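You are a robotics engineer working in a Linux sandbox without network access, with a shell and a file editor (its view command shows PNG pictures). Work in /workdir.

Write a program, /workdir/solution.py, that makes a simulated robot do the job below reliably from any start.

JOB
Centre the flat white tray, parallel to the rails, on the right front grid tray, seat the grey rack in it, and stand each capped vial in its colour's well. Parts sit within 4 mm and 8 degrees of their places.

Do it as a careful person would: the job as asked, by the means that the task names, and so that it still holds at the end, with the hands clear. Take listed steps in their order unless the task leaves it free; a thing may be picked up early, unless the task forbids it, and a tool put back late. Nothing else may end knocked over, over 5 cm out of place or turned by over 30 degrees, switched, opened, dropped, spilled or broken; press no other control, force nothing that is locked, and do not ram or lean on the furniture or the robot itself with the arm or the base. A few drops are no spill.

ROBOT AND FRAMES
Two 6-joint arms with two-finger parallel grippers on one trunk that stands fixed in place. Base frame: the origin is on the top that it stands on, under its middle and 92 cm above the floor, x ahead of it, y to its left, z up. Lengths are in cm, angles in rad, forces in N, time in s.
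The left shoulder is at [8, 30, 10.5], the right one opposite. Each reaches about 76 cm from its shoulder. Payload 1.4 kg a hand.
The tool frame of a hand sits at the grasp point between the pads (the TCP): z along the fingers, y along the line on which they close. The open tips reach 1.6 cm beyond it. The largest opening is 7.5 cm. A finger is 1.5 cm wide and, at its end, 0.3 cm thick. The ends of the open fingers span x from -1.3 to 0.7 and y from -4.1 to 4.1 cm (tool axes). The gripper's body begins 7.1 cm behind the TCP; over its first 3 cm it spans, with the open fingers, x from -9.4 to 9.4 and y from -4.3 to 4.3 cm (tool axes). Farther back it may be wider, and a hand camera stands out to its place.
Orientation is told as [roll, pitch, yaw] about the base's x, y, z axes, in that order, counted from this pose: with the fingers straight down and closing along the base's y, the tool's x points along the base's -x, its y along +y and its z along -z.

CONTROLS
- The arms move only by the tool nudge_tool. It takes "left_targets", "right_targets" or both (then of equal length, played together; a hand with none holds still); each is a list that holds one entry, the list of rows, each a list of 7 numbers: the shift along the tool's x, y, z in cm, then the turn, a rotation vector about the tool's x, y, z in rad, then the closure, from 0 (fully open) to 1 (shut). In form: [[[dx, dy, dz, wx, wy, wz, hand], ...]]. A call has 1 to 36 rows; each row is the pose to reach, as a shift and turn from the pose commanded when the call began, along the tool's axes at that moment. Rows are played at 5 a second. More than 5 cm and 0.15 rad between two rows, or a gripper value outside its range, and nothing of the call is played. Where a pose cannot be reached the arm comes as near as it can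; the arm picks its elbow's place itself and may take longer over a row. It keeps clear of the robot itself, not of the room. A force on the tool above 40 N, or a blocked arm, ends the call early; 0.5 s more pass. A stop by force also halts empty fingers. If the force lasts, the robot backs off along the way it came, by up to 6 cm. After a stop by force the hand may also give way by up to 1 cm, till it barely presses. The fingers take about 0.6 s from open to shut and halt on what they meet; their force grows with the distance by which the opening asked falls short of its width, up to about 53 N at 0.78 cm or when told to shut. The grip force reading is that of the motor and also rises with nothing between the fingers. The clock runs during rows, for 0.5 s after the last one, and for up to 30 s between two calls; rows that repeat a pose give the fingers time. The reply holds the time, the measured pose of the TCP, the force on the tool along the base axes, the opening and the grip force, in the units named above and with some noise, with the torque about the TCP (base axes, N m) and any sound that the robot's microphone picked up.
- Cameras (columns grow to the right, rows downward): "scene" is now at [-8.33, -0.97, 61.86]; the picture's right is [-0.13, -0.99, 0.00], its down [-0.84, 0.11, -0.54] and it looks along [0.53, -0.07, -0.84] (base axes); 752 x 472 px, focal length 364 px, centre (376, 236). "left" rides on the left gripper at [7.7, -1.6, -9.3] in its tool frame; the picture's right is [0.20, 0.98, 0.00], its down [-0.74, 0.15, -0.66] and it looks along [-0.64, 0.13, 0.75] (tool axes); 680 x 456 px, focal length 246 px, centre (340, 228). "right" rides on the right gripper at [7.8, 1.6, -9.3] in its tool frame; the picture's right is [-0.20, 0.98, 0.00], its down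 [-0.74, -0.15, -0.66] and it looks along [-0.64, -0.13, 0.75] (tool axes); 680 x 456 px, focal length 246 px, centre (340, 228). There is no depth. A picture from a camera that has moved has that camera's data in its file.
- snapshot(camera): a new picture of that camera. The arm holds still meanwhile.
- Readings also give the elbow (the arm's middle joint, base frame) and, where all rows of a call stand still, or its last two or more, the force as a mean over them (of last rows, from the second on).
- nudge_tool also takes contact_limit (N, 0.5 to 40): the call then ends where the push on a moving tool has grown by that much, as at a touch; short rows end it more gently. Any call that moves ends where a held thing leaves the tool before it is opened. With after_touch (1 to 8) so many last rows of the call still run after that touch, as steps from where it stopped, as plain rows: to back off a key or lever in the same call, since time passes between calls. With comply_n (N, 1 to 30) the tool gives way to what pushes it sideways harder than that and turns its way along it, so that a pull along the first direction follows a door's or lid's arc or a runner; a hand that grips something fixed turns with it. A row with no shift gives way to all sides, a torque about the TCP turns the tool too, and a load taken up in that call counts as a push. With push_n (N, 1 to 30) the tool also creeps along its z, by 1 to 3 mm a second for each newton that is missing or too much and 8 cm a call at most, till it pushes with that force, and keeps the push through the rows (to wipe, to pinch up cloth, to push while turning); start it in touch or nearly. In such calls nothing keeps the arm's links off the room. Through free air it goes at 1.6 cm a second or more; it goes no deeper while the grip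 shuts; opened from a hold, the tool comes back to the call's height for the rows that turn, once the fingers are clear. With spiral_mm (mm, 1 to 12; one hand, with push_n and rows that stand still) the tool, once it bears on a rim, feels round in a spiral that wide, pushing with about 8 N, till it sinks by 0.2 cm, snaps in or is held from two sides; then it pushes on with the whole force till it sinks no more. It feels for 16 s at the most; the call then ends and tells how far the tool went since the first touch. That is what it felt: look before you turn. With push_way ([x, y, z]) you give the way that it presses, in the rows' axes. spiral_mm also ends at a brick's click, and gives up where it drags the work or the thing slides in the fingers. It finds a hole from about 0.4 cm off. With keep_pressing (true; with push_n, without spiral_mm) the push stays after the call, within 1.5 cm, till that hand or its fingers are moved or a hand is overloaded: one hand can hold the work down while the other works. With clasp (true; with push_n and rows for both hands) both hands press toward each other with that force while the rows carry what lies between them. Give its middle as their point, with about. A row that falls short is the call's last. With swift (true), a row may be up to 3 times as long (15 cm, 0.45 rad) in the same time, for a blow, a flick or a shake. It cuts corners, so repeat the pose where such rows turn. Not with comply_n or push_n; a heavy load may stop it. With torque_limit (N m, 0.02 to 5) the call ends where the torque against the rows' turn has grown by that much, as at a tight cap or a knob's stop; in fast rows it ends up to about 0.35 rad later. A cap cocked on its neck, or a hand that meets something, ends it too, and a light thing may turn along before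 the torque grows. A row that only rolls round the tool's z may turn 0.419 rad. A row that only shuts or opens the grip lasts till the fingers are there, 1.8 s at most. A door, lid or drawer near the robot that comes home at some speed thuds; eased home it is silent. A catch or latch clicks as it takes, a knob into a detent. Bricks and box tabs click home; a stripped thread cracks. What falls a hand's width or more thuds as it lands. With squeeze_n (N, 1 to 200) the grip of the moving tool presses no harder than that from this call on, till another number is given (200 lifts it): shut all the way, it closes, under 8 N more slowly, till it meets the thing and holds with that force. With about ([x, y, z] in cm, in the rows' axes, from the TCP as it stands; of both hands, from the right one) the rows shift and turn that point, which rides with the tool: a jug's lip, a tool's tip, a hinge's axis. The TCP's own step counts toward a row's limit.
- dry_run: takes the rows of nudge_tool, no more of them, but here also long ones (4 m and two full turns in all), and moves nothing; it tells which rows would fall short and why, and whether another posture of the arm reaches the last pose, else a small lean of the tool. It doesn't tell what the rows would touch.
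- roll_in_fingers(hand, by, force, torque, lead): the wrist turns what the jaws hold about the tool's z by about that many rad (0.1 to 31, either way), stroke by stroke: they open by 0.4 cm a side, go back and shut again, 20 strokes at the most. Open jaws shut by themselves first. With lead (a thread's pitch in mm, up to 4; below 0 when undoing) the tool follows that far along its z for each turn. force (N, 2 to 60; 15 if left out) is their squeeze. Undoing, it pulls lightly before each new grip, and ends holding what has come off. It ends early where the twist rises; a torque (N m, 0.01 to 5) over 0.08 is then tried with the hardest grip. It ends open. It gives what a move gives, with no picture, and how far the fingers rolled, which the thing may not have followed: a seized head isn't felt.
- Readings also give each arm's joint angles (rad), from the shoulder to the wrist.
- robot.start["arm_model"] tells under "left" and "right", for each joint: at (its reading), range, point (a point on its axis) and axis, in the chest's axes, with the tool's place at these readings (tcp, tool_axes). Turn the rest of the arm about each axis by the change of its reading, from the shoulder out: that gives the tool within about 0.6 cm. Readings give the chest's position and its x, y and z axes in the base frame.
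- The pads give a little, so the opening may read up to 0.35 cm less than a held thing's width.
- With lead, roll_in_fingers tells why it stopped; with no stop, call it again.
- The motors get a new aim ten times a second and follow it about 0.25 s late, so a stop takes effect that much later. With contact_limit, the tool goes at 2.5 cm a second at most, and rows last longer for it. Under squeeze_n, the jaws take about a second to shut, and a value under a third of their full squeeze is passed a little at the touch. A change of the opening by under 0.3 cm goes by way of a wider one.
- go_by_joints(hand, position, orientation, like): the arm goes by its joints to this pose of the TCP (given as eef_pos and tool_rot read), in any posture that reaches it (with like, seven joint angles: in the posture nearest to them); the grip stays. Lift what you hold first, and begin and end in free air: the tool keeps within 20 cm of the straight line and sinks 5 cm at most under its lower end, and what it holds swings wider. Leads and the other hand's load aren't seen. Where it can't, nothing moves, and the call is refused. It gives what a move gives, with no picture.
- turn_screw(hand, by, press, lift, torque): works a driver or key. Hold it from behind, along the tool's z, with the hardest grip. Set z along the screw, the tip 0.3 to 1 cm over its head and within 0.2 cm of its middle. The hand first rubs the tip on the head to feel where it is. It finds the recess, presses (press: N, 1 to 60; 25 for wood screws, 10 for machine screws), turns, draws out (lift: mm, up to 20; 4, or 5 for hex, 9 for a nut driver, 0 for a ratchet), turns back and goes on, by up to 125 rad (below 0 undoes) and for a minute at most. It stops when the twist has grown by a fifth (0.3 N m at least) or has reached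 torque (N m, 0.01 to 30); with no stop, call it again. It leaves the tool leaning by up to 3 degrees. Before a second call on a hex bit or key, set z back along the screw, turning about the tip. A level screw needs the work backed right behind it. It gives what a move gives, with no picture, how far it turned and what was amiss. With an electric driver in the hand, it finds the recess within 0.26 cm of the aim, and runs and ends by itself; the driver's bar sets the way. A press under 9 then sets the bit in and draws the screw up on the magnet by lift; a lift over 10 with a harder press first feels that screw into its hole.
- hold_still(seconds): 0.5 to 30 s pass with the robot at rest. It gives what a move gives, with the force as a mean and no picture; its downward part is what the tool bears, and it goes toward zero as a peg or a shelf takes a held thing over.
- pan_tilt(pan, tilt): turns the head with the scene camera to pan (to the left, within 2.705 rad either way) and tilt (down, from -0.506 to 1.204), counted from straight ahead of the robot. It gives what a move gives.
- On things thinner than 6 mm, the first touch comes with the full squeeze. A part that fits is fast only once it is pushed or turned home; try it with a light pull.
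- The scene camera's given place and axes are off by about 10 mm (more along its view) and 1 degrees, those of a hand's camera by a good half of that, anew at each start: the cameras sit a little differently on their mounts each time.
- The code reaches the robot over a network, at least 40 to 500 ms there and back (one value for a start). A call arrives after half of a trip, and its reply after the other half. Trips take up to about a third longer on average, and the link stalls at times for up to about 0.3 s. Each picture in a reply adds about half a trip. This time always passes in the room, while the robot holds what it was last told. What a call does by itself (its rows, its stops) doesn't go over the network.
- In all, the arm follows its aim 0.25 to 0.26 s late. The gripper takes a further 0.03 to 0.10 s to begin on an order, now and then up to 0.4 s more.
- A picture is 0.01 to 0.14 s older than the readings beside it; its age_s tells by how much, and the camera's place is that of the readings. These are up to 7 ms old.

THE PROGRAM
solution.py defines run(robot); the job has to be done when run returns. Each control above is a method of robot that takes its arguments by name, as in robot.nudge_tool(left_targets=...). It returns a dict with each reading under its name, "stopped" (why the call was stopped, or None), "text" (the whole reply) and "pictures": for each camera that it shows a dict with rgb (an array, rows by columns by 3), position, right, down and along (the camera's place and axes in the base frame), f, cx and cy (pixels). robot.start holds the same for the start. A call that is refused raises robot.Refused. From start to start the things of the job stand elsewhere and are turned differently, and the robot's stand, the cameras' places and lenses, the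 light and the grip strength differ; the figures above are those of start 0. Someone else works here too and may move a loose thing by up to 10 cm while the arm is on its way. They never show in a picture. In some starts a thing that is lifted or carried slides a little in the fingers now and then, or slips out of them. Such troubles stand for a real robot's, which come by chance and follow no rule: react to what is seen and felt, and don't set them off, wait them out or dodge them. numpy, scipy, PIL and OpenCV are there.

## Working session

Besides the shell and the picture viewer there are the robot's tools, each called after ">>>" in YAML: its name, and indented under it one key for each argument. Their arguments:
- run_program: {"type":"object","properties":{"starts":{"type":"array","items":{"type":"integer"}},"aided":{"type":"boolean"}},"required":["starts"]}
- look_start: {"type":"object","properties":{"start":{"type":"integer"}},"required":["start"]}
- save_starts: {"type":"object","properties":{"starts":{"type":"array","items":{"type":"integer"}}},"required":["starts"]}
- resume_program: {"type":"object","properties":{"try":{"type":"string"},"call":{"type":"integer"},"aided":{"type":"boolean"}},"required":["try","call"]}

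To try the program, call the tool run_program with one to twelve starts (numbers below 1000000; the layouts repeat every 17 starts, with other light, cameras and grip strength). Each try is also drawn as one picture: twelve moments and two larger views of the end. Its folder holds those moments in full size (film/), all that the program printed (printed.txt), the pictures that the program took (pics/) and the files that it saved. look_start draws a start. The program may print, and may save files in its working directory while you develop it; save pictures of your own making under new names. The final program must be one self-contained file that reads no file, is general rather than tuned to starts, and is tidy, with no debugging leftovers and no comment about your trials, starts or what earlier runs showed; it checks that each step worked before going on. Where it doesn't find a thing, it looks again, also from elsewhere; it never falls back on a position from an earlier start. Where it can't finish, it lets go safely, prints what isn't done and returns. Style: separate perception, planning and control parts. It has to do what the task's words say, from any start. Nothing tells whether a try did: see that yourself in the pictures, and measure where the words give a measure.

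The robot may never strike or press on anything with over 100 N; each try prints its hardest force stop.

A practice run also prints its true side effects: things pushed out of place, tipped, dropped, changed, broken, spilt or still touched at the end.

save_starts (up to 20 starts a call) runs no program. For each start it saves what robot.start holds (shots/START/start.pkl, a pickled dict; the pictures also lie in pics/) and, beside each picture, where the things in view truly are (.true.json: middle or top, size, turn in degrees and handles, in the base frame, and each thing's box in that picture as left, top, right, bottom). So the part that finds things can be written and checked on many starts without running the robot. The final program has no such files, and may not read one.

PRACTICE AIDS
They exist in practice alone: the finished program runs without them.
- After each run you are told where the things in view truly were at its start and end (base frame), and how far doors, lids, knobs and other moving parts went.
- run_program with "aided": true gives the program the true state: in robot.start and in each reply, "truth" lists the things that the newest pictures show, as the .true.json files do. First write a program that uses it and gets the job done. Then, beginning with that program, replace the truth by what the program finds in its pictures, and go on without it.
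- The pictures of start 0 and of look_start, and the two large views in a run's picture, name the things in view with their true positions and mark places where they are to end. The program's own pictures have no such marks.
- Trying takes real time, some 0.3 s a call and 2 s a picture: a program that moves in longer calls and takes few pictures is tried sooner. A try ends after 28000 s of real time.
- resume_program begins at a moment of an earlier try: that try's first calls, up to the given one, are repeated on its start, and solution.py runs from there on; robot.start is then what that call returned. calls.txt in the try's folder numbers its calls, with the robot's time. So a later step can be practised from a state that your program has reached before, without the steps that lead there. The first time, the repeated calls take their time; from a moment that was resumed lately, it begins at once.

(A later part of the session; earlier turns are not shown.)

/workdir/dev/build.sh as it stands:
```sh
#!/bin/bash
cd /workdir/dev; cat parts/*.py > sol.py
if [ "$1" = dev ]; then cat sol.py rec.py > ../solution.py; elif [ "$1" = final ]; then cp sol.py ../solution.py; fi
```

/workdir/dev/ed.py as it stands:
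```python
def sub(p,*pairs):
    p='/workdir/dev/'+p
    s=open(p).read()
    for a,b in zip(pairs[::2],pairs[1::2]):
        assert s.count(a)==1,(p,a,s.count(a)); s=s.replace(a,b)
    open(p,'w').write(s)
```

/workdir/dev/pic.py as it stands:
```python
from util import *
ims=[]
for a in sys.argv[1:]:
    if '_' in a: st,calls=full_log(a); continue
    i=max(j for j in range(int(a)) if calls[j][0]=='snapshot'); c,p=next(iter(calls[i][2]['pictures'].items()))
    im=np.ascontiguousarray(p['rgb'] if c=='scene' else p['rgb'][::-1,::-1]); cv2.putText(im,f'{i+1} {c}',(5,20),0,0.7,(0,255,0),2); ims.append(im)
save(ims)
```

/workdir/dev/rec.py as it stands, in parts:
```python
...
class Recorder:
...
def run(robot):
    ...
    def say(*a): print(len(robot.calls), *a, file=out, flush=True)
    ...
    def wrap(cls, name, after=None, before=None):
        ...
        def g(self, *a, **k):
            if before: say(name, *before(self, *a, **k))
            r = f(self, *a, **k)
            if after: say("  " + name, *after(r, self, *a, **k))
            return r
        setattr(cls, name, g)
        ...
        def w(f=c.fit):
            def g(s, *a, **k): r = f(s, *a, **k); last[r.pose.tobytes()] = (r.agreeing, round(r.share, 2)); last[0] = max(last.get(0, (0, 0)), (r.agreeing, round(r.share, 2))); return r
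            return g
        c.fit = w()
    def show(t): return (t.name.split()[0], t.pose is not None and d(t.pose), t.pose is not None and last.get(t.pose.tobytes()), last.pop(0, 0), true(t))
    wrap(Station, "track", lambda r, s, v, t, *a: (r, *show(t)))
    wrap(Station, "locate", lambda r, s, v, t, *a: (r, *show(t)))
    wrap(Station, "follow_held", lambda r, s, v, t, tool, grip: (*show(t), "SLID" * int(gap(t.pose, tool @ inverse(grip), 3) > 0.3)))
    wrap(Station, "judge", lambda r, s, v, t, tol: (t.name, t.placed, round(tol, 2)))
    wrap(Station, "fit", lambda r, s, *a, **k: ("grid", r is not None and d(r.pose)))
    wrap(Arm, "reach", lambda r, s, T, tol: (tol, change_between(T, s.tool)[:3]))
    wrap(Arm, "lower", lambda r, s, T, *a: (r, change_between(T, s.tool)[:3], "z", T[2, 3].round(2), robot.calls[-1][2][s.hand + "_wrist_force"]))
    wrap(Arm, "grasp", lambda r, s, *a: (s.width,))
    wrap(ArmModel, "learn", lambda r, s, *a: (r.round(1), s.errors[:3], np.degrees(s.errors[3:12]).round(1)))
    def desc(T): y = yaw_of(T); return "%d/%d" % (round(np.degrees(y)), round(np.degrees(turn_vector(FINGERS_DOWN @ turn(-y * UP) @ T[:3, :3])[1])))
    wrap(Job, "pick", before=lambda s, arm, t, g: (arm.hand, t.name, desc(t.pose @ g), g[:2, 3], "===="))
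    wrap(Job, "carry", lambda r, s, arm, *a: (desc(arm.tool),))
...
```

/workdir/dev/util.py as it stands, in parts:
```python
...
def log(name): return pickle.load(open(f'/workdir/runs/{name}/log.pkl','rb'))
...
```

>>> run_program:
  starts: [17,22,23,26,27,28]
  aided: true

```text
start 17: the program ran to its end; ended at 222 s after 80 calls; force stops 0; side effects: none; picture: runs/017_start17/film.png
truly, at the start (base frame, cm): flat white tray middle [46.3, -37.0, 0.9], turned -90.0 degrees; grey sample rack middle [19.5, -27.0, 1.2], turned -86.0 degrees; green-capped vial middle [23.3, 28.3, 2.6], turned -56.0 degrees; red-capped vial middle [17.8, 19.5, 2.6], turned -103.0 degrees; purple-capped vial middle [19.9, 11.8, 2.6], turned -72.0 degrees; yellow-capped vial middle [25.8, 19.5, 2.6], turned -112.0 degrees; blue-capped vial middle [22.7, 4.0, 2.6], turned -70.0 degrees; orange-capped vial middle [21.3, -7.4, 2.6], turned -57.0 degrees; lane stop peg middle [37.0, 40.5, 0.8], slid to 0.0 (shut 0.0, open 2.5); left grid tray middle [46.6, 14.6, 1.4], turned -90.0 degrees; central grid tray middle [46.6, -7.6, 1.4], turned -90.0 degrees; glass vial middle [64.3, 33.1, 1.9], turned -151.0 degrees; glass vial middle [64.3, 36.3, 1.9], turned 172.0 degrees; glass vial middle [64.3, 39.6, 1.9], turned 135.0 degrees; glass vial middle [67.9, 33.1, 1.9], turned 71.0 degrees; glass vial middle [67.9, 36.3, 1.9], turned 34.0 degrees
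truly, at the end (base frame, cm): flat white tray middle [46.7, -7.4, 3.7], turned -90.0 degrees; grey sample rack middle [19.5, -27.0, 1.2], turned -86.0 degrees; green-capped vial middle [23.3, 28.3, 2.6], turned -56.0 degrees; red-capped vial middle [17.8, 19.5, 2.6], turned -103.0 degrees; purple-capped vial middle [19.9, 11.8, 2.6], turned -72.0 degrees; yellow-capped vial middle [25.8, 19.5, 2.6], turned -112.0 degrees; blue-capped vial middle [22.7, 4.0, 2.6], turned -70.0 degrees; orange-capped vial middle [21.3, -7.4, 2.6], turned -57.0 degrees; central grid tray middle [46.6, -7.6, 1.4], turned -90.0 degrees; lane stop peg middle [37.0, 40.5, 0.8], slid to 0.0 (shut 0.0, open 2.5); left grid tray middle [46.7, 14.6, 1.4], turned -90.0 degrees; side grid tray middle [71.6, -12.9, -0.3], turned -90.0 degrees; glass vial middle [64.3, 39.6, 1.9], turned 135.0 degrees; glass vial middle [64.3, 36.3, 1.9], turned 172.0 degrees; glass vial middle [64.3, 33.1, 1.9], turned -151.0 degrees
truly, parts that move: lane stop peg slides from 0 (shut) to 25 (open) mm: 0 at the start, 0 to 0 on the way, 0 at the end; main switch turns from 0 (shut) to 60 (open) degrees: 60 at the start, 60 to 60 on the way, 60 at the end; infeed switch turns from 0 (shut) to 60 (open) degrees: 0 at the start, 0 to 0 on the way, 0 at the end; outfeed switch turns from 0 (shut) to 60 (open) degrees: 0 at the start, 0 to 0 on the way, 0 at the end; fill button slides from 0 (shut) to 4 (open) mm: -0 at the start, -0 to -0 on the way, -0 at the end; turntable switch turns from 0 (shut) to 60 (open) degrees: 0 at the start, 0 to 0 on the way, 0 at the end
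Traceback (most recent call last):
  File "solution.py", line 1556, in attempt
    step(*arguments)
    ~~~~^^^^^^^^^^^^
  File "solution.py", line 1581, in handle
    self.inspect(plan.arm, None if thing.placed else thing)
    ~~~~~~~~~~~~^^^^^^^^^^^^^^^^^^^^^^^^^^^^^^^^^^^^^^^^^^^
  File "solution.py", line 1433, in inspect
    self.station.judge(view, thing)
    ~~~~~~~~~~~~~~~~~~^^^^^^^^^^^^^
  File "solution.py", line 1640, in g
    if after: say("  " + name, *after(r, self, *a, **k))
                                ~~~~~^^^^^^^^^^^^^^^^^^
TypeError: run.<locals>.<lambda>() missing 1 required positional argument: 'tol'

start 22: the program ran to its end; ended at 237 s after 83 calls; force stops 0; side effects: none; picture: runs/017_start22/film.png
truly, at the start (base frame, cm): flat white tray middle [46.3, -42.0, 0.9], turned -90.0 degrees; grey sample rack middle [15.5, -21.1, 1.2], turned -90.0 degrees; green-capped vial middle [13.6, 12.9, 2.6], turned -116.0 degrees; red-capped vial middle [13.2, 1.9, 2.6], turned -21.0 degrees; purple-capped vial middle [21.0, 10.5, 2.6], turned -96.0 degrees; yellow-capped vial middle [20.7, 2.3, 2.6], turned 1.0 degrees; blue-capped vial middle [21.8, -4.7, 2.6], turned -77.0 degrees; orange-capped vial middle [25.6, -13.8, 2.6], turned -89.0 degrees; lane stop peg middle [37.0, 35.5, 0.8], slid to 0.0 (shut 0.0, open 2.5); central grid tray middle [46.6, -12.6, 1.4], turned -90.0 degrees; left grid tray middle [46.6, 9.6, 1.4], turned -90.0 degrees; glass vial middle [64.3, 28.1, 1.9], turned -151.0 degrees; glass vial middle [64.3, 31.3, 1.9], turned 172.0 degrees; glass vial middle [64.3, 34.6, 1.9], turned 135.0 degrees; glass vial middle [67.9, 28.1, 1.9], turned 71.0 degrees; glass vial middle [67.9, 31.3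, 1.9], turned 34.0 degrees
truly, at the end (base frame, cm): flat white tray middle [46.5, -13.0, 3.7], turned -90.0 degrees; grey sample rack middle [15.5, -21.1, 1.2], turned -90.0 degrees; green-capped vial middle [13.6, 12.9, 2.6], turned -116.0 degrees; red-capped vial middle [13.2, 1.9, 2.6], turned -21.0 degrees; purple-capped vial middle [21.0, 10.5, 2.6], turned -96.0 degrees; yellow-capped vial middle [20.7, 2.3, 2.6], turned 1.0 degrees; blue-capped vial middle [21.8, -4.7, 2.6], turned -77.0 degrees; orange-capped vial middle [25.6, -13.8, 2.6], turned -89.0 degrees; central grid tray middle [46.6, -12.6, 1.4], turned -90.0 degrees; lane stop peg middle [37.0, 35.5, 0.8], slid to 0.0 (shut 0.0, open 2.5); left grid tray middle [46.6, 9.6, 1.4], turned -90.0 degrees; side grid tray middle [71.6, -17.9, -0.3], turned -90.0 degrees; glass vial middle [64.3, 34.6, 1.9], turned 135.0 degrees; glass vial middle [64.3, 31.3, 1.9], turned 172.0 degrees; glass vial middle [64.3, 28.1, 1.9], turned -151.0 degrees; glass vial middle [67.9, 34.6, 1.9], turned -3.0 degrees
truly, parts that move: lane stop peg slides from 0 (shut) to 25 (open) mm: 0 at the start, 0 to 0 on the way, 0 at the end; infeed switch turns from 0 (shut) to 60 (open) degrees: 0 at the start, 0 to 0 on the way, 0 at the end; outfeed switch turns from 0 (shut) to 60 (open) degrees: 0 at the start, 0 to 0 on the way, 0 at the end; main switch turns from 0 (shut) to 60 (open) degrees: 60 at the start, 60 to 60 on the way, 60 at the end
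Traceback (most recent call last):
  File "solution.py", line 1556, in attempt
    step(*arguments)
    ~~~~^^^^^^^^^^^^
  File "solution.py", line 1581, in handle
    self.inspect(plan.arm, None if thing.placed else thing)
    ~~~~~~~~~~~~^^^^^^^^^^^^^^^^^^^^^^^^^^^^^^^^^^^^^^^^^^^
  File "solution.py", line 1433, in inspect
    self.station.judge(view, thing)
    ~~~~~~~~~~~~~~~~~~^^^^^^^^^^^^^
  File "solution.py", line 1640, in g
    if after: say("  " + name, *after(r, self, *a, **k))
                                ~~~~~^^^^^^^^^^^^^^^^^^
TypeError: run.<locals>.<lambda>() missing 1 required positional argument: 'tol'

start 23: the program ran to its end; ended at 319 s after 111 calls; force stops 0; side effects: none; picture: runs/017_start23/film.png
truly, at the start (base frame, cm): flat white tray middle [46.3, -62.0, 0.9], turned -90.0 degrees; grey sample rack middle [17.7, -47.5, 1.2], turned -73.0 degrees; green-capped vial middle [12.3, -12.2, 2.6], turned 36.0 degrees; red-capped vial middle [26.7, -9.3, 2.6], turned -112.0 degrees; purple-capped vial middle [24.2, -15.1, 2.6], turned -61.0 degrees; yellow-capped vial middle [14.0, -24.9, 2.6], turned -178.0 degrees; blue-capped vial middle [24.5, -20.9, 2.6], turned -94.0 degrees; orange-capped vial middle [18.9, -23.9, 2.6], turned -83.0 degrees; central grid tray middle [46.6, -32.6, 1.4], turned -90.0 degrees; lane stop peg middle [37.0, 15.5, 0.8], slid to 0.0 (shut 0.0, open 2.5); left grid tray middle [46.6, -10.4, 1.4], turned -90.0 degrees; glass vial middle [64.3, 14.6, 1.9], turned 135.0 degrees; glass vial middle [64.3, 11.3, 1.9], turned 172.0 degrees; glass vial middle [67.9, 14.6, 1.9], turned -3.0 degrees; glass vial middle [64.3, 8.1, 1.9], turned -151.0 degrees; glass vial middle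 [67.9, 11.3, 1.9], turned 34.0 degrees
truly, at the end (base frame, cm): flat white tray middle [46.6, -32.6, 3.7], turned -90.0 degrees; grey sample rack middle [17.7, -47.5, 1.2], turned -73.0 degrees; green-capped vial middle [12.3, -12.2, 2.6], turned 36.0 degrees; red-capped vial middle [26.7, -9.3, 2.6], turned -112.0 degrees; purple-capped vial middle [24.2, -15.1, 2.6], turned -61.0 degrees; yellow-capped vial middle [14.0, -24.9, 2.6], turned -178.0 degrees; blue-capped vial middle [24.5, -20.9, 2.6], turned -94.0 degrees; orange-capped vial middle [18.9, -23.9, 2.6], turned -83.0 degrees; central grid tray middle [46.6, -32.6, 1.4], turned -90.0 degrees; lane stop peg middle [37.0, 15.5, 0.8], slid to 0.0 (shut 0.0, open 2.5); left grid tray middle [46.6, -10.4, 1.4], turned -90.0 degrees; side grid tray middle [71.6, -37.9, -0.3], turned -90.0 degrees; glass vial middle [64.3, 11.3, 1.9], turned 172.0 degrees; glass vial middle [64.3, 8.1, 1.9], turned -151.0 degrees; glass vial middle [67.9, 11.3, 1.9], turned 34.0 degrees; glass vial middle [67.9, 8.1, 1.9], turned 71.0 degrees
truly, parts that move: lane stop peg slides from 0 (shut) to 25 (open) mm: 0 at the start, 0 to 0 on the way, 0 at the end; infeed switch turns from 0 (shut) to 60 (open) degrees: 0 at the start, 0 to 0 on the way, 0 at the end; main switch turns from 0 (shut) to 60 (open) degrees: 60 at the start, 60 to 60 on the way, 60 at the end; outfeed switch turns from 0 (shut) to 60 (open) degrees: 0 at the start, 0 to 0 on the way, 0 at the end; turntable switch turns from 0 (shut) to 60 (open) degrees: 0 at the start, 0 to 0 on the way, 0 at the end; fill button slides from 0 (shut) to 4 (open) mm: -0 at the start, -0 to -0 on the way, -0 at the end; reset button slides from 0 (shut) to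 4 (open) mm: -0 at the start, -0 to -0 on the way, -0 at the end
Traceback (most recent call last):
  File "solution.py", line 1556, in attempt
    step(*arguments)
    ~~~~^^^^^^^^^^^^
  File "solution.py", line 1581, in handle
    self.inspect(plan.arm, None if thing.placed else thing)
    ~~~~~~~~~~~~^^^^^^^^^^^^^^^^^^^^^^^^^^^^^^^^^^^^^^^^^^^
  File "solution.py", line 1433, in inspect
    self.station.judge(view, thing)
    ~~~~~~~~~~~~~~~~~~^^^^^^^^^^^^^
  File "solution.py", line 1640, in g
    if after: say("  " + name, *after(r, self, *a, **k))
                                ~~~~~^^^^^^^^^^^^^^^^^^
TypeError: run.<locals>.<lambda>() missing 1 required positional argument: 'tol'

start 26: the program ran to its end; ended at 237 s after 82 calls; force stops 0; side effects: none; picture: runs/017_start26/film.png
truly, at the start (base frame, cm): flat white tray middle [46.3, -32.0, 0.9], turned -90.0 degrees; grey sample rack middle [19.3, -21.3, 1.2], turned -98.0 degrees; green-capped vial middle [11.2, 15.5, 2.6], turned -78.0 degrees; red-capped vial middle [19.7, 22.2, 2.6], turned -76.0 degrees; purple-capped vial middle [25.5, 27.7, 2.6], turned -70.0 degrees; yellow-capped vial middle [27.1, -0.1, 2.6], turned 168.0 degrees; blue-capped vial middle [21.1, 12.8, 2.6], turned -90.0 degrees; orange-capped vial middle [19.5, 7.1, 2.6], turned -123.0 degrees; left grid tray middle [46.6, 19.6, 1.4], turned -90.0 degrees; lane stop peg middle [37.0, 45.5, 0.8], slid to 0.0 (shut 0.0, open 2.5); main switch middle [25.2, -52.5, 7.1], turned to 60.0 degrees (shut 0.0, open 60.0); glass vial middle [64.3, 38.1, 1.9], turned -151.0 degrees; glass vial middle [64.3, 41.3, 1.9], turned 172.0 degrees; central grid tray middle [46.6, -2.6, 1.4], turned -90.0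 degrees; glass vial middle [67.9, 38.1, 1.9], turned 71.0 degrees; infeed switch middle [17.8, -52.5, 7.1], turned to 0.0 degrees (shut 0.0, open 60.0)
truly, at the end (base frame, cm): flat white tray middle [46.8, -2.5, 3.7], turned -90.0 degrees; grey sample rack middle [19.3, -21.3, 1.2], turned -98.0 degrees; green-capped vial middle [11.2, 15.5, 2.6], turned -78.0 degrees; red-capped vial middle [19.7, 22.2, 2.6], turned -76.0 degrees; purple-capped vial middle [25.5, 27.7, 2.6], turned -70.0 degrees; yellow-capped vial middle [27.1, -0.1, 2.6], turned 168.0 degrees; blue-capped vial middle [21.1, 12.8, 2.6], turned -90.0 degrees; orange-capped vial middle [19.5, 7.1, 2.6], turned -123.0 degrees; central grid tray middle [46.6, -2.6, 1.4], turned -90.0 degrees; left grid tray middle [46.7, 19.6, 1.4], turned -90.0 degrees; lane stop peg middle [37.0, 45.5, 0.8], slid to 0.0 (shut 0.0, open 2.5); side grid tray middle [71.6, -7.9, -0.3], turned -90.0 degrees
truly, parts that move: lane stop peg slides from 0 (shut) to 25 (open) mm: 0 at the start, 0 to 0 on the way, 0 at the end; main switch turns from 0 (shut) to 60 (open) degrees: 60 at the start, 60 to 60 on the way, 60 at the end; infeed switch turns from 0 (shut) to 60 (open) degrees: 0 at the start, 0 to 0 on the way, 0 at the end; fill button slides from 0 (shut) to 4 (open) mm: -0 at the start, -0 to -0 on the way, -0 at the end; outfeed switch turns from 0 (shut) to 60 (open) degrees: 0 at the start, 0 to 0 on the way, 0 at the end; turntable switch turns from 0 (shut) to 60 (open) degrees: 0 at the start, 0 to 0 on the way, 0 at the end; reset button slides from 0 (shut) to 4 (open) mm: -0 at the start, -0 to -0 on the way, -0 at the end
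Traceback (most recent call last):
  File "solution.py", line 1556, in attempt
    step(*arguments)
    ~~~~^^^^^^^^^^^^
  File "solution.py", line 1581, in handle
    self.inspect(plan.arm, None if thing.placed else thing)
    ~~~~~~~~~~~~^^^^^^^^^^^^^^^^^^^^^^^^^^^^^^^^^^^^^^^^^^^
  File "solution.py", line 1433, in inspect
    self.station.judge(view, thing)
    ~~~~~~~~~~~~~~~~~~^^^^^^^^^^^^^
  File "solution.py", line 1640, in g
    if after: say("  " + name, *after(r, self, *a, **k))
                                ~~~~~^^^^^^^^^^^^^^^^^^
TypeError: run.<locals>.<lambda>() missing 1 required positional argument: 'tol'

start 27: the program ran to its end; ended at 256 s after 83 calls; force stops 0; side effects: none; picture: runs/017_start27/film.png
truly, at the start (base frame, cm): flat white tray middle [46.3, -22.0, 0.9], turned -90.0 degrees; grey sample rack middle [14.6, -1.1, 1.2], turned -86.0 degrees; red-capped vial middle [15.0, 18.2, 2.6], turned 124.0 degrees; purple-capped vial middle [24.9, 28.4, 2.6], turned -82.0 degrees; yellow-capped vial middle [23.1, 21.8, 2.6], turned -67.0 degrees; blue-capped vial middle [24.4, 3.7, 2.6], turned -67.0 degrees; orange-capped vial middle [24.5, 9.8, 2.6], turned -85.0 degrees; left grid tray middle [46.6, 29.6, 1.4], turned -90.0 degrees; central grid tray middle [46.6, 7.4, 1.4], turned -90.0 degrees; infeed switch middle [17.8, -42.5, 7.1], turned to 0.0 degrees (shut 0.0, open 60.0); fill button middle [25.2, -51.0, 6.8], slid to -0.0 (shut 0.0, open 0.4); lane stop peg middle [37.0, 55.5, 0.8], slid to 0.0 (shut 0.0, open 2.5); outfeed switch middle [17.8, -51.0, 7.1], turned to 0.0 degrees (shut 0.0, open 60.0); reset button middle [25.2, -59.4, 6.8], slid to -0.0 (shut 0.0, open 0.4); glass vial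 middle [64.3, 51.3, 1.9], turned 172.0 degrees; glass vial middle [64.3, 54.6, 1.9], turned 135.0 degrees
truly, at the end (base frame, cm): flat white tray middle [46.6, 7.6, 3.7], turned -91.0 degrees; grey sample rack middle [14.6, -1.1, 1.2], turned -86.0 degrees; green-capped vial middle [18.7, 41.4, 2.6], turned -85.0 degrees; red-capped vial middle [15.0, 18.2, 2.6], turned 124.0 degrees; purple-capped vial middle [24.9, 28.4, 2.6], turned -82.0 degrees; yellow-capped vial middle [23.1, 21.8, 2.6], turned -67.0 degrees; blue-capped vial middle [24.4, 3.7, 2.6], turned -67.0 degrees; orange-capped vial middle [24.5, 9.8, 2.6], turned -85.0 degrees; central grid tray middle [46.7, 7.4, 1.4], turned -90.0 degrees; left grid tray middle [46.7, 29.6, 1.4], turned -90.0 degrees; lane stop peg middle [37.0, 55.5, 0.8], slid to 0.0 (shut 0.0, open 2.5); side grid tray middle [71.6, 2.1, -0.3], turned -90.0 degrees
truly, parts that move: infeed switch turns from 0 (shut) to 60 (open) degrees: 0 at the start, 0 to 0 on the way, 0 at the end; fill button slides from 0 (shut) to 4 (open) mm: -0 at the start, -0 to -0 on the way, -0 at the end; lane stop peg slides from 0 (shut) to 25 (open) mm: 0 at the start, 0 to 0 on the way, 0 at the end; outfeed switch turns from 0 (shut) to 60 (open) degrees: 0 at the start, 0 to 0 on the way, 0 at the end; reset button slides from 0 (shut) to 4 (open) mm: -0 at the start, -0 to -0 on the way, -0 at the end; turntable switch turns from 0 (shut) to 60 (open) degrees: 0 at the start, 0 to 0 on the way, 0 at the end; light switch turns from 0 (shut) to 60 (open) degrees: 60 at the start, 60 to 60 on the way, 60 at the end; emergency stop button slides from 0 (shut) to 8 (open) mm: 0 at the start, 0 to 0 on the way, 0 at the end
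Traceback (most recent call last):
  File "solution.py", line 1556, in attempt
    step(*arguments)
    ~~~~^^^^^^^^^^^^
  File "solution.py", line 1581, in handle
    self.inspect(plan.arm, None if thing.placed else thing)
    ~~~~~~~~~~~~^^^^^^^^^^^^^^^^^^^^^^^^^^^^^^^^^^^^^^^^^^^
  File "solution.py", line 1433, in inspect
    self.station.judge(view, thing)
    ~~~~~~~~~~~~~~~~~~^^^^^^^^^^^^^
  File "solution.py", line 1640, in g
    if after: say("  " + name, *after(r, self, *a, **k))
                                ~~~~~^^^^^^^^^^^^^^^^^^
TypeError: run.<locals>.<lambda>() missing 1 required positional argument: 'tol'

start 28: the program ran to its end; ended at 421 s after 166 calls; force stops 0; side effects: none; picture: runs/017_start28/film.png
truly, at the start (base frame, cm): flat white tray middle [41.3, -47.0, 0.9], turned -90.0 degrees; grey sample rack middle [15.9, -39.3, 1.2], turned -85.0 degrees; green-capped vial middle [10.3, -1.8, 2.6], turned -27.0 degrees; red-capped vial middle [19.3, 7.8, 2.6], turned -119.0 degrees; purple-capped vial middle [20.4, 1.3, 2.6], turned -90.0 degrees; yellow-capped vial middle [8.2, -16.3, 2.6], turned -100.0 degrees; blue-capped vial middle [14.6, -7.4, 2.6], turned -111.0 degrees; orange-capped vial middle [17.3, -16.5, 2.6], turned -128.0 degrees; lane stop peg middle [32.0, 30.5, 0.8], slid to 0.0 (shut 0.0, open 2.5); central grid tray middle [41.6, -17.6, 1.4], turned -90.0 degrees; glass vial middle [59.3, 29.6, 1.9], turned 135.0 degrees; glass vial middle [59.3, 26.3, 1.9], turned 172.0 degrees; glass vial middle [59.3, 23.1, 1.9], turned -151.0 degrees; glass vial middle [62.9, 29.6, 1.9], turned -3.0 degrees; glass vial middle [62.9, 26.3, 1.9], turned 34.0 degrees; glass vial middle [62.9,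 23.1, 1.9], turned 71.0 degrees
truly, at the end (base frame, cm): flat white tray middle [39.1, -47.0, 0.4], turned -90.0 degrees; grey sample rack middle [15.9, -39.3, 1.2], turned -85.0 degrees; green-capped vial middle [10.3, -1.8, 2.6], turned -27.0 degrees; red-capped vial middle [19.3, 7.8, 2.6], turned -119.0 degrees; purple-capped vial middle [20.4, 1.3, 2.6], turned -90.0 degrees; yellow-capped vial middle [8.2, -16.3, 2.6], turned -100.0 degrees; blue-capped vial middle [14.6, -7.4, 2.6], turned -111.0 degrees; orange-capped vial middle [17.3, -16.5, 2.6], turned -128.0 degrees; infeed switch middle [12.8, -67.5, 7.1], turned to 0.0 degrees (shut 0.0, open 60.0); main switch middle [20.2, -67.5, 7.1], turned to 60.0 degrees (shut 0.0, open 60.0); outfeed switch middle [12.8, -76.0, 7.1], turned to 0.0 degrees (shut 0.0, open 60.0); lane stop peg middle [32.0, 30.5, 0.8], slid to 0.0 (shut 0.0, open 2.5); rubber stopper middle [-0.6, -64.1, 0.9], turned -90.0 degrees; rubber stopper middle [0.2, -66.7, 0.9], turned -90.0 degrees; steel dish middle [-2.0, -66.0, 0.9], turned -90.0 degrees; rubber stopper middle [-3.4, -64.1, 0.9], turned -90.0 degrees
truly, parts that move: lane stop peg slides from 0 (shut) to 25 (open) mm: 0 at the start, 0 to 0 on the way, 0 at the end; infeed switch turns from 0 (shut) to 60 (open) degrees: 0 at the start, 0 to 0 on the way, 0 at the end; main switch turns from 0 (shut) to 60 (open) degrees: 60 at the start, 60 to 60 on the way, 60 at the end; outfeed switch turns from 0 (shut) to 60 (open) degrees: 0 at the start, 0 to 0 on the way, 0 at the end; fill button slides from 0 (shut) to 4 (open) mm: -0 at the start, -0 to -0 on the way, -0 at the end
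62 Setback: the right arm was stopped: stopped in row 8 (right hand): the held thing left the tool; the commanded pose is now the measured one
77 Setback: it is not between the fingers
92 Setback: it is not between the fingers
106 Setback: it is not between the fingers
120 Setback: it is not between the fingers
134 Setback: it is not between the fingers
148 Setback: it is not between the fingers
163 Setback: it is not between the fingers
166 Not done: the white tray is not in its place.
166 Not done: the grey rack is not in its place.
166 Not done: the red vial is not in its place.
166 Not done: the orange vial is not in its place.
166 Not done: the yellow vial is not in its place.
166 Not done: the green vial is not in its place.
166 Not done: the blue vial is not in its place.
166 Not done: the purple vial is not in its place.
```

```bash
cd /workdir/dev; python3 - <<'EOF'
from ed import sub
sub('rec.py','lambda r, s, v, t, tol: (t.name, t.placed, round(tol, 2))','lambda r, s, v, t: (t.name, t.placed)',
'''            if before: say(name, *before(self, *a, **k))
            r = f(self, *a, **k)
            if after: say("  " + name, *after(r, self, *a, **k))
''','''            with contextlib.suppress(Exception):
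                if before: say(name, *before(self, *a, **k))
            r = f(self, *a, **k)
            with contextlib.suppress(Exception):
                if after: say("  " + name, *after(r, self, *a, **k))
''')
EOF
cut -c1-200 ../runs/017_start28/trace.txt | head -45; sed -n 55,70p ../runs/017_start28/calls.txt | cut -c1-250
```

```text
25   learn [1.2 1.3 1.3 0.5 1.4 1.1 0.5 1.  0.8] [ 1.87 -2.32 -0.56] [ 0.2 -0.6 -0.2 -0.5  0.1 -0.5  1.6 -0.6  1.7]
25   learn [1.  1.3 1.3 0.5 1.4 1.2 0.5 1.  0.8] [ 1.88 -2.32 -0.55] [ 0.2 -0.6 -0.2 -0.5  0.1 -0.5  1.6 -0.6  1.7]
45   learn [0.7 0.6 0.7 1.1 0.4 1.2 1.7 0.8 0.9] [ 0.92 -2.44 -0.42] [-0.1 -0.9  0.  -0.1  0.6 -0.7 -1.2 -0.2 -3.2]
45   learn [0.6 0.7 0.7 1.2 0.4 1.2 1.5 0.8 0.8] [ 0.92 -2.43 -0.46] [-0.1 -0.8 -0.  -0.1  0.6 -0.7 -1.1 -0.2 -3.3]
45 search ['white tray', 'grey rack', 'red vial']
49   locate True white [ -0.34 -29.6    0.08  -0.47  -0.21  -0.25] (284, 0.95) (284, 0.95) T [ -0.3 -29.4] z0.9 f0.0 y0 t0
49   locate True grey [-25.86 -21.69   0.02  -0.08  -0.04   5.54] (192, 0.57) (192, 0.57) T [-25.7 -21.7] z1.2 f0.0 y5 t0
51 pick right white tray -90/0 [3.67 0.  ] ====
53   locate True white [ -0.3  -29.4    0.02  -0.19  -0.15  -0.18] (155, 0.79) (155, 0.79) T [ -0.3 -29.4] z0.9 f0.0 y0 t0
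56   reach 0.12 [-0.06  0.04  0.  ]
57   track True white [ -0.26 -29.4    0.01  -0.25  -0.25  -0.04] (144, 0.8) (144, 0.8) T [ -0.3 -29.4] z0.9 f0.0 y0 t0
58   lower True [ 0.04 -0.1   0.23] z 2.23 [0.7, -1.6, 0.1]
59   track True white [ -0.26 -29.4    0.01  -0.27  -0.28   0.01] (114, 0.75) (114, 0.75) T [ -0.3 -29.4] z0.9 f0.0 y0 t0
60   grasp 2.1
61   follow_held white [ -0.23 -29.38  -0.01  -0.37  -0.71  -0.27] (68, 0.54) (68, 0.54) T [ -0.2 -29.4] z0.9 f0.0 y0 t0 
62 !!!! Setback: the right arm was stopped: stopped in row 8 (right hand): the held thing left the tool; the commanded pose is now the measured one
64 search ['white tray']
68   locate True white [ -2.53 -29.54   0.05  -0.05  -0.24   0.11] (207, 0.69) (207, 0.69) T [ -2.5 -29.4] z0.4 f-2.0 y0 t20
70 pick right white tray -90/0 [3.67 0.  ] ====
72   locate True white [ -2.49 -28.44   0.08  -0.06   0.13   0.05] (116, 0.61) (116, 0.61) T [ -2.5 -29.4] z0.4 f-2.0 y0 t20
73   reach 0.12 [ 0.1  -0.03  0.01]
74   track True white [ -2.45 -28.44   0.25   0.24   0.44  -0.11] (112, 0.63) (112, 0.63) T [ -2.5 -29.4] z0.4 f-2.0 y0 t20
75   lower True [-0.07  0.1  -0.15] z 2.42 [-0.5, -0.1, 0.4]
76   track True white [ -2.39 -28.44   0.34  -0.05   0.54  -0.1 ] (80, 0.58) (80, 0.58) T [ -2.5 -29.4] z0.4 f-2.0 y0 t20
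77   grasp 0.02
77 !!!! Setback: it is not between the fingers
79 search ['white tray']
82   locate True white [ -2.53 -29.52   0.05  -0.03  -0.24   0.12] (208, 0.69) (208, 0.69) T [ -2.5 -29.4] z0.4 f-2.0 y0 t20
84 pick right white tray -90/0 [3.67 0.  ] ====
86   locate True white [ -2.49 -29.03   0.12   0.02   0.18  -0.09] (116, 0.59) (116, 0.59) T [ -2.5 -29.4] z0.4 f-2.0 y0 t20
88   reach 0.12 [ 0.   -0.06  0.06]
89   track True white [ -2.46 -29.03   0.24   0.21   0.37  -0.17] (114, 0.64) (114, 0.64) T [ -2.5 -29.4] z0.4 f-2.0 y0 t20
90   lower True [-0.01 -0.01  0.04] z 2.42 [-1.4, 0.3, 0.5]
91   track True white [ -2.39 -29.03   0.38  -0.18   0.4   -0.06] (94, 0.63) (94, 0.63) T [ -2.5 -29.4] z0.4 f-2.0 y0 t20
92   grasp 0.0
92 !!!! Setback: it is not between the fingers
94 search ['white tray']
97   locate True white [ -2.53 -29.54   0.05  -0.04  -0.24   0.12] (209, 0.7) (209, 0.7) T [ -2.5 -29.4] z0.4 f-2.0 y0 t20
99 pick right white tray -90/0 [3.67 0.  ] ====
101   locate True white [ -2.51 -28.48   0.09  -0.01   0.15  -0.09] (115, 0.6) (115, 0.6) T [ -2.5 -29.4] z0.4 f-2.0 y0 t20
102   reach 0.12 [ 0.09 -0.06 -0.01]
103   track True white [ -2.45 -28.48   0.25   0.12   0.38  -0.16] (113, 0.64) (113, 0.64) T [ -2.5 -29.4] z0.4 f-2.0 y0 t20
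104   lower True [-0.06  0.05 -0.05] z 2.43 [0.1, -0.9, 1.3]
105   track True white [ -2.4  -28.48   0.33  -0.14   0.45  -0.16] (84, 0.56) (84, 0.56) T [ -2.5 -29.4] z0.4 f-2.0 y0 t20
106   grasp 0.01
55 186.6 s nudge_tool
56 188.8 s nudge_tool
57 188.9 s snapshot
58 191.2 s nudge_tool
59 191.4 s snapshot
60 192.9 s nudge_tool
61 193.0 s snapshot
62 195.2 s nudge_tool
63 196.7 s nudge_tool
64 199.1 s nudge_tool
65 199.9 s go_by_joints
66 205.6 s nudge_tool
67 206.7 s pan_tilt
68 206.8 s snapshot
69 211.2 s dry_run
70 211.3 s dry_run
```

View /workdir/runs/017_start28/film.png

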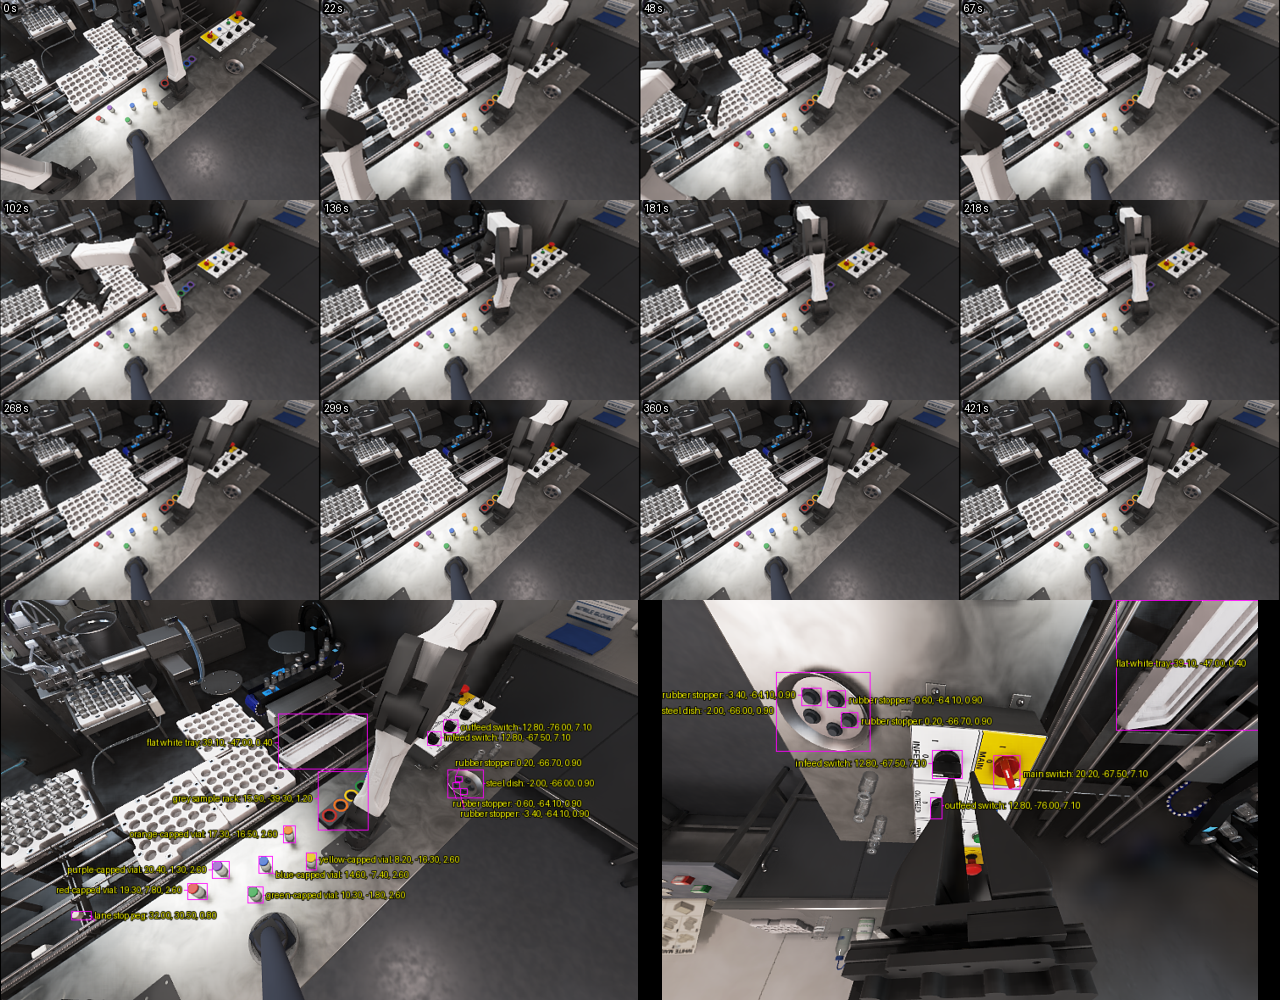

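```bash
cd /workdir/dev; python3 - <<'EOF'
from util import *
st,calls=log('017_start28')
for i in (59,60,61,62,63):
    n,kw,r=calls[i]
    print(i+1,n,{k:v for k,v in r.items() if k.startswith('right_') and 'joint' not in k or k in('time','stopped','sound','sounds')})
print(calls[61][2]['text'][:1500]); print(np.array(calls[61][1]['right_targets'][0]))
for t in calls[71][2]['truth']:
    if 'flat' in t['name']: print(t)
EOF
python3 pic.py 017_start28 53 61 68 72 76
```

```text
60 nudge_tool {'stopped': None, 'time': 192.9, 'right_eef_pos': [45.41, -46.68, 2.47], 'right_tool_rot': [-0.026, 0.0, -1.627], 'right_wrist_force': [1.2, -1.7, 1.8], 'right_mean force': [1.21, -1.29, 1.58], 'right_ft_torque': [0.12, 0.23, 0.12], 'right_width': 2.1, 'right_grip_force': 59.7, 'right_elbow': [23.45, -39.56, 30.01]}
61 snapshot {'stopped': None}
62 nudge_tool {'stopped': 'stopped in row 8 (right hand): the held thing left the tool; the commanded pose is now the measured one', 'time': 195.2, 'right_eef_pos': [45.41, -46.67, 4.96], 'right_tool_rot': [-0.037, 0.005, -1.628], 'right_wrist_force': [-0.4, 0.0, -0.3], 'right_ft_torque': [0.0, 0.02, 0.0], 'right_width': 0.01, 'right_grip_force': 43.5, 'right_elbow': [23.6, -39.58, 29.57]}
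63 nudge_tool {'stopped': None, 'time': 196.7, 'right_eef_pos': [45.43, -46.65, 4.95], 'right_tool_rot': [-0.037, 0.005, -1.628], 'right_wrist_force': [-0.9, 1.1, -0.8], 'right_mean force': [-1.09, 0.52, -0.27], 'right_ft_torque': [0.01, 0.06, 0.01], 'right_width': 1.0, 'right_grip_force': 0.1, 'right_elbow': [23.78, -39.43, 29.86]}
64 nudge_tool {'stopped': None, 'time': 199.1, 'right_eef_pos': [45.68, -46.77, 8.72], 'right_tool_rot': [-0.025, 0.0, -1.628], 'right_wrist_force': [-2.1, 1.2, -1.2], 'right_ft_torque': [-0.01, -0.02, 0.01], 'right_width': 1.0, 'right_grip_force': 0.0, 'right_elbow': [24.02, -39.38, 29.39]}
time: 195.2
left_eef_pos: [34.42, 41.49, 18.37]
left_tool_rot: [0.007, -0.136, 0.386]
left_wrist_force: [0.2, 0.8, 0.4]
left_ft_torque: [0.01, 0.0, -0.04]
left_width: 7.47
left_grip_force: 0.1
left_joint angles: [-0.382, 0.204, 0.0, 1.349, 1.452, 1.578, 0.005]
left_elbow: [12.8, 32.7, 36.54]
right_eef_pos: [45.41, -46.67, 4.96]
right_tool_rot: [-0.037, 0.005, -1.628]
right_wrist_force: [-0.4, 0.0, -0.3]
right_ft_torque: [0.0, 0.02, 0.0]
right_width: 0.01
right_grip_force: 43.5
right_joint angles: [-0.49, 0.756, 0.0, 1.086, 1.335, 1.581, 1.14]
right_elbow: [23.6, -39.58, 29.57]
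right joints allow a turn about the tool's z of: [0.873, -3.316]
chest position: [0.02, 0.01, 10.49]
chest axes: [[1.0, 0.0, 0.0], [0.0, 1.0, 0.0], [0.0, 0.0, 1.0]]
head pan, tilt: [-0.7, 0.979]
stopped in row 8 (right hand): the held thing left the tool; the commanded pose is now the measured one
[[-0.09 -0.01 -0.24  0.   -0.    0.    1.  ]
 [-0.09 -0.03 -0.88  0.    0.    0.    1.  ]
 [-0.14  0.03 -2.41 -0.01 -0.01  0.    1.  ]
 [-0.13 -0.01 -3.29 -0.01 -0.01  0.    1.  ]
 [-0.12 -0.04 -4.04 -0.01 -0.01  0.    1.  ]
 [-0.11 -0.05 -4.35 -0.01 -0.01  0.    1.  ]
 [-0.11 -0.05 -4.35 -0.01 -0.01  0.    1.  ]
 [-0.09 -0.06 -3.24  0.   -0.    0.    1.  ]]
{'name': 'flat white tray', 'centre': [39.1, -47.0, 0.4], 'size': [32.2, 9.4, 1.8], 'yaw': -90.0, 'tilt': 20, 'foot_top_z': [-2.0, 2.9]}
```

View /workdir/pics/a.png

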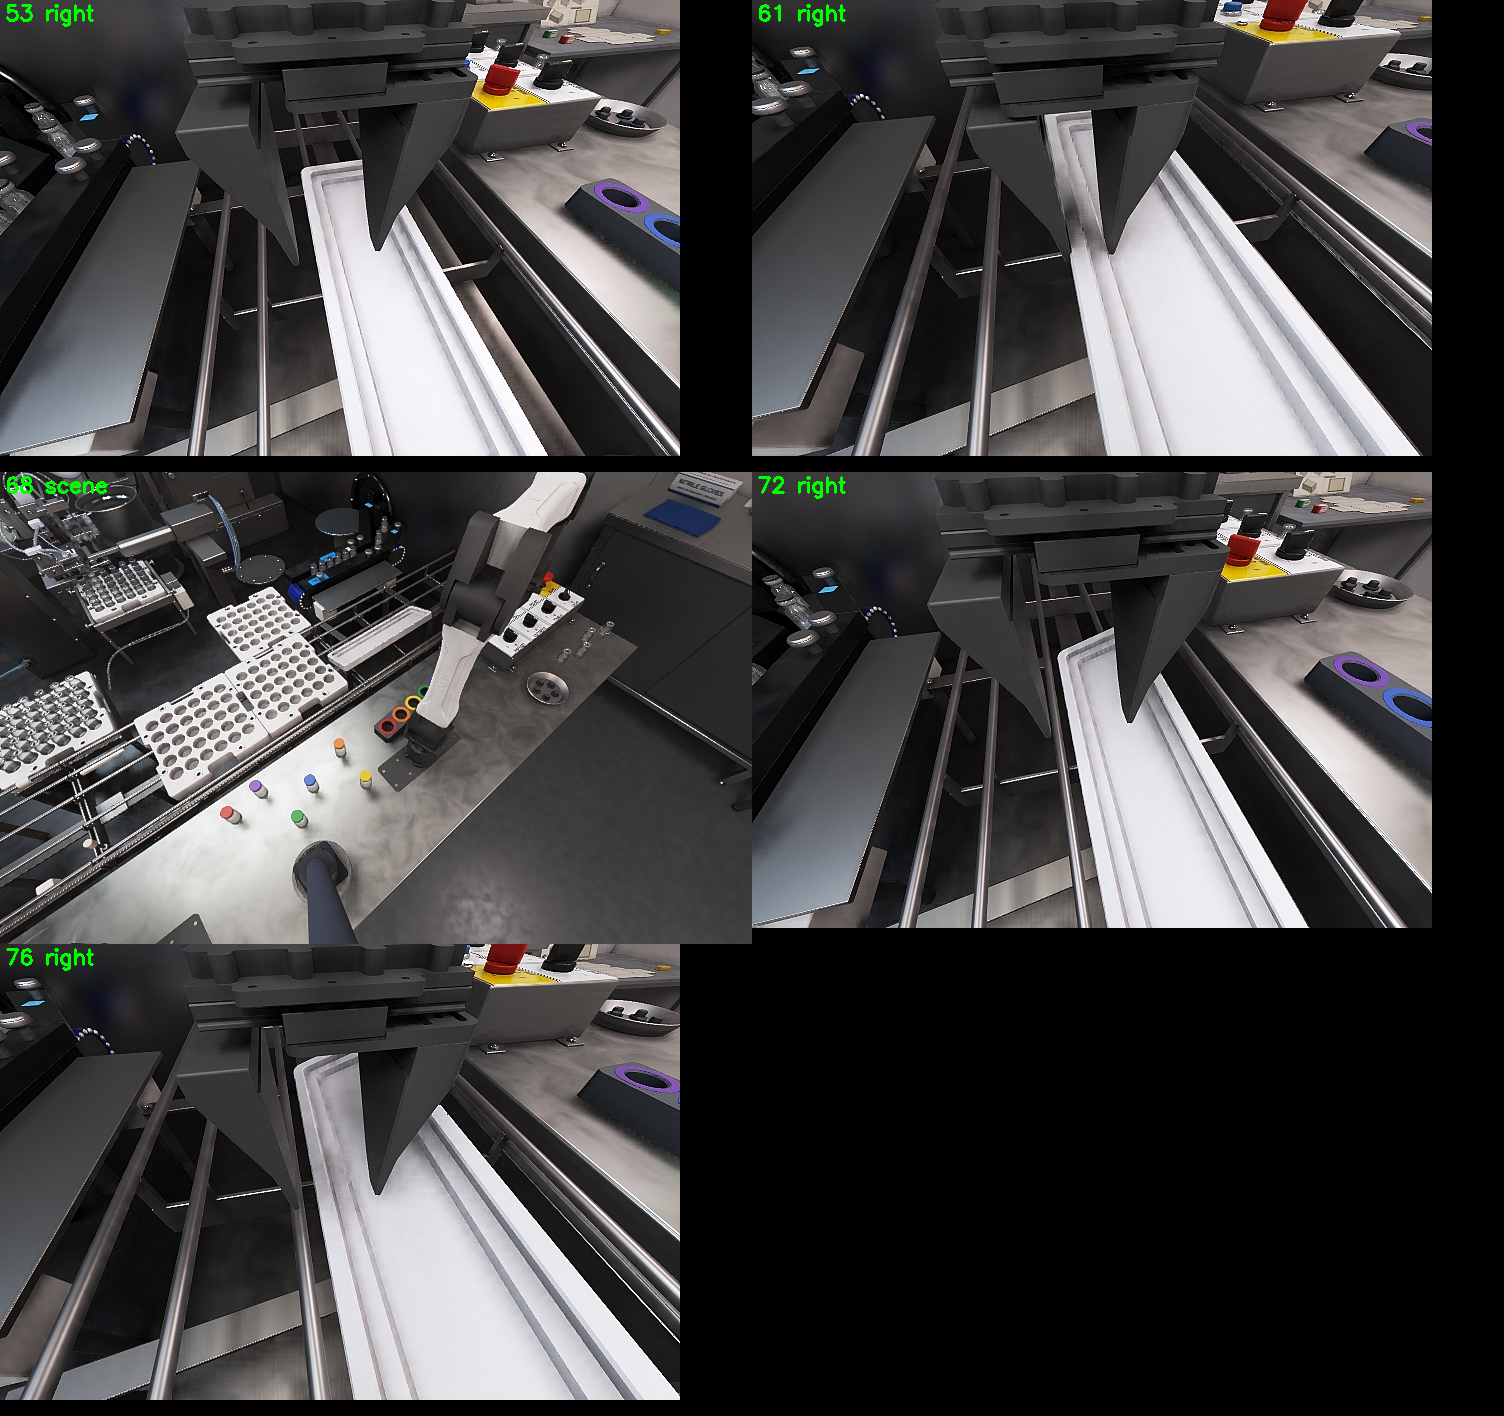

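```bash
cd /workdir/dev; bash build.sh dev
```

```text
(no output)
```

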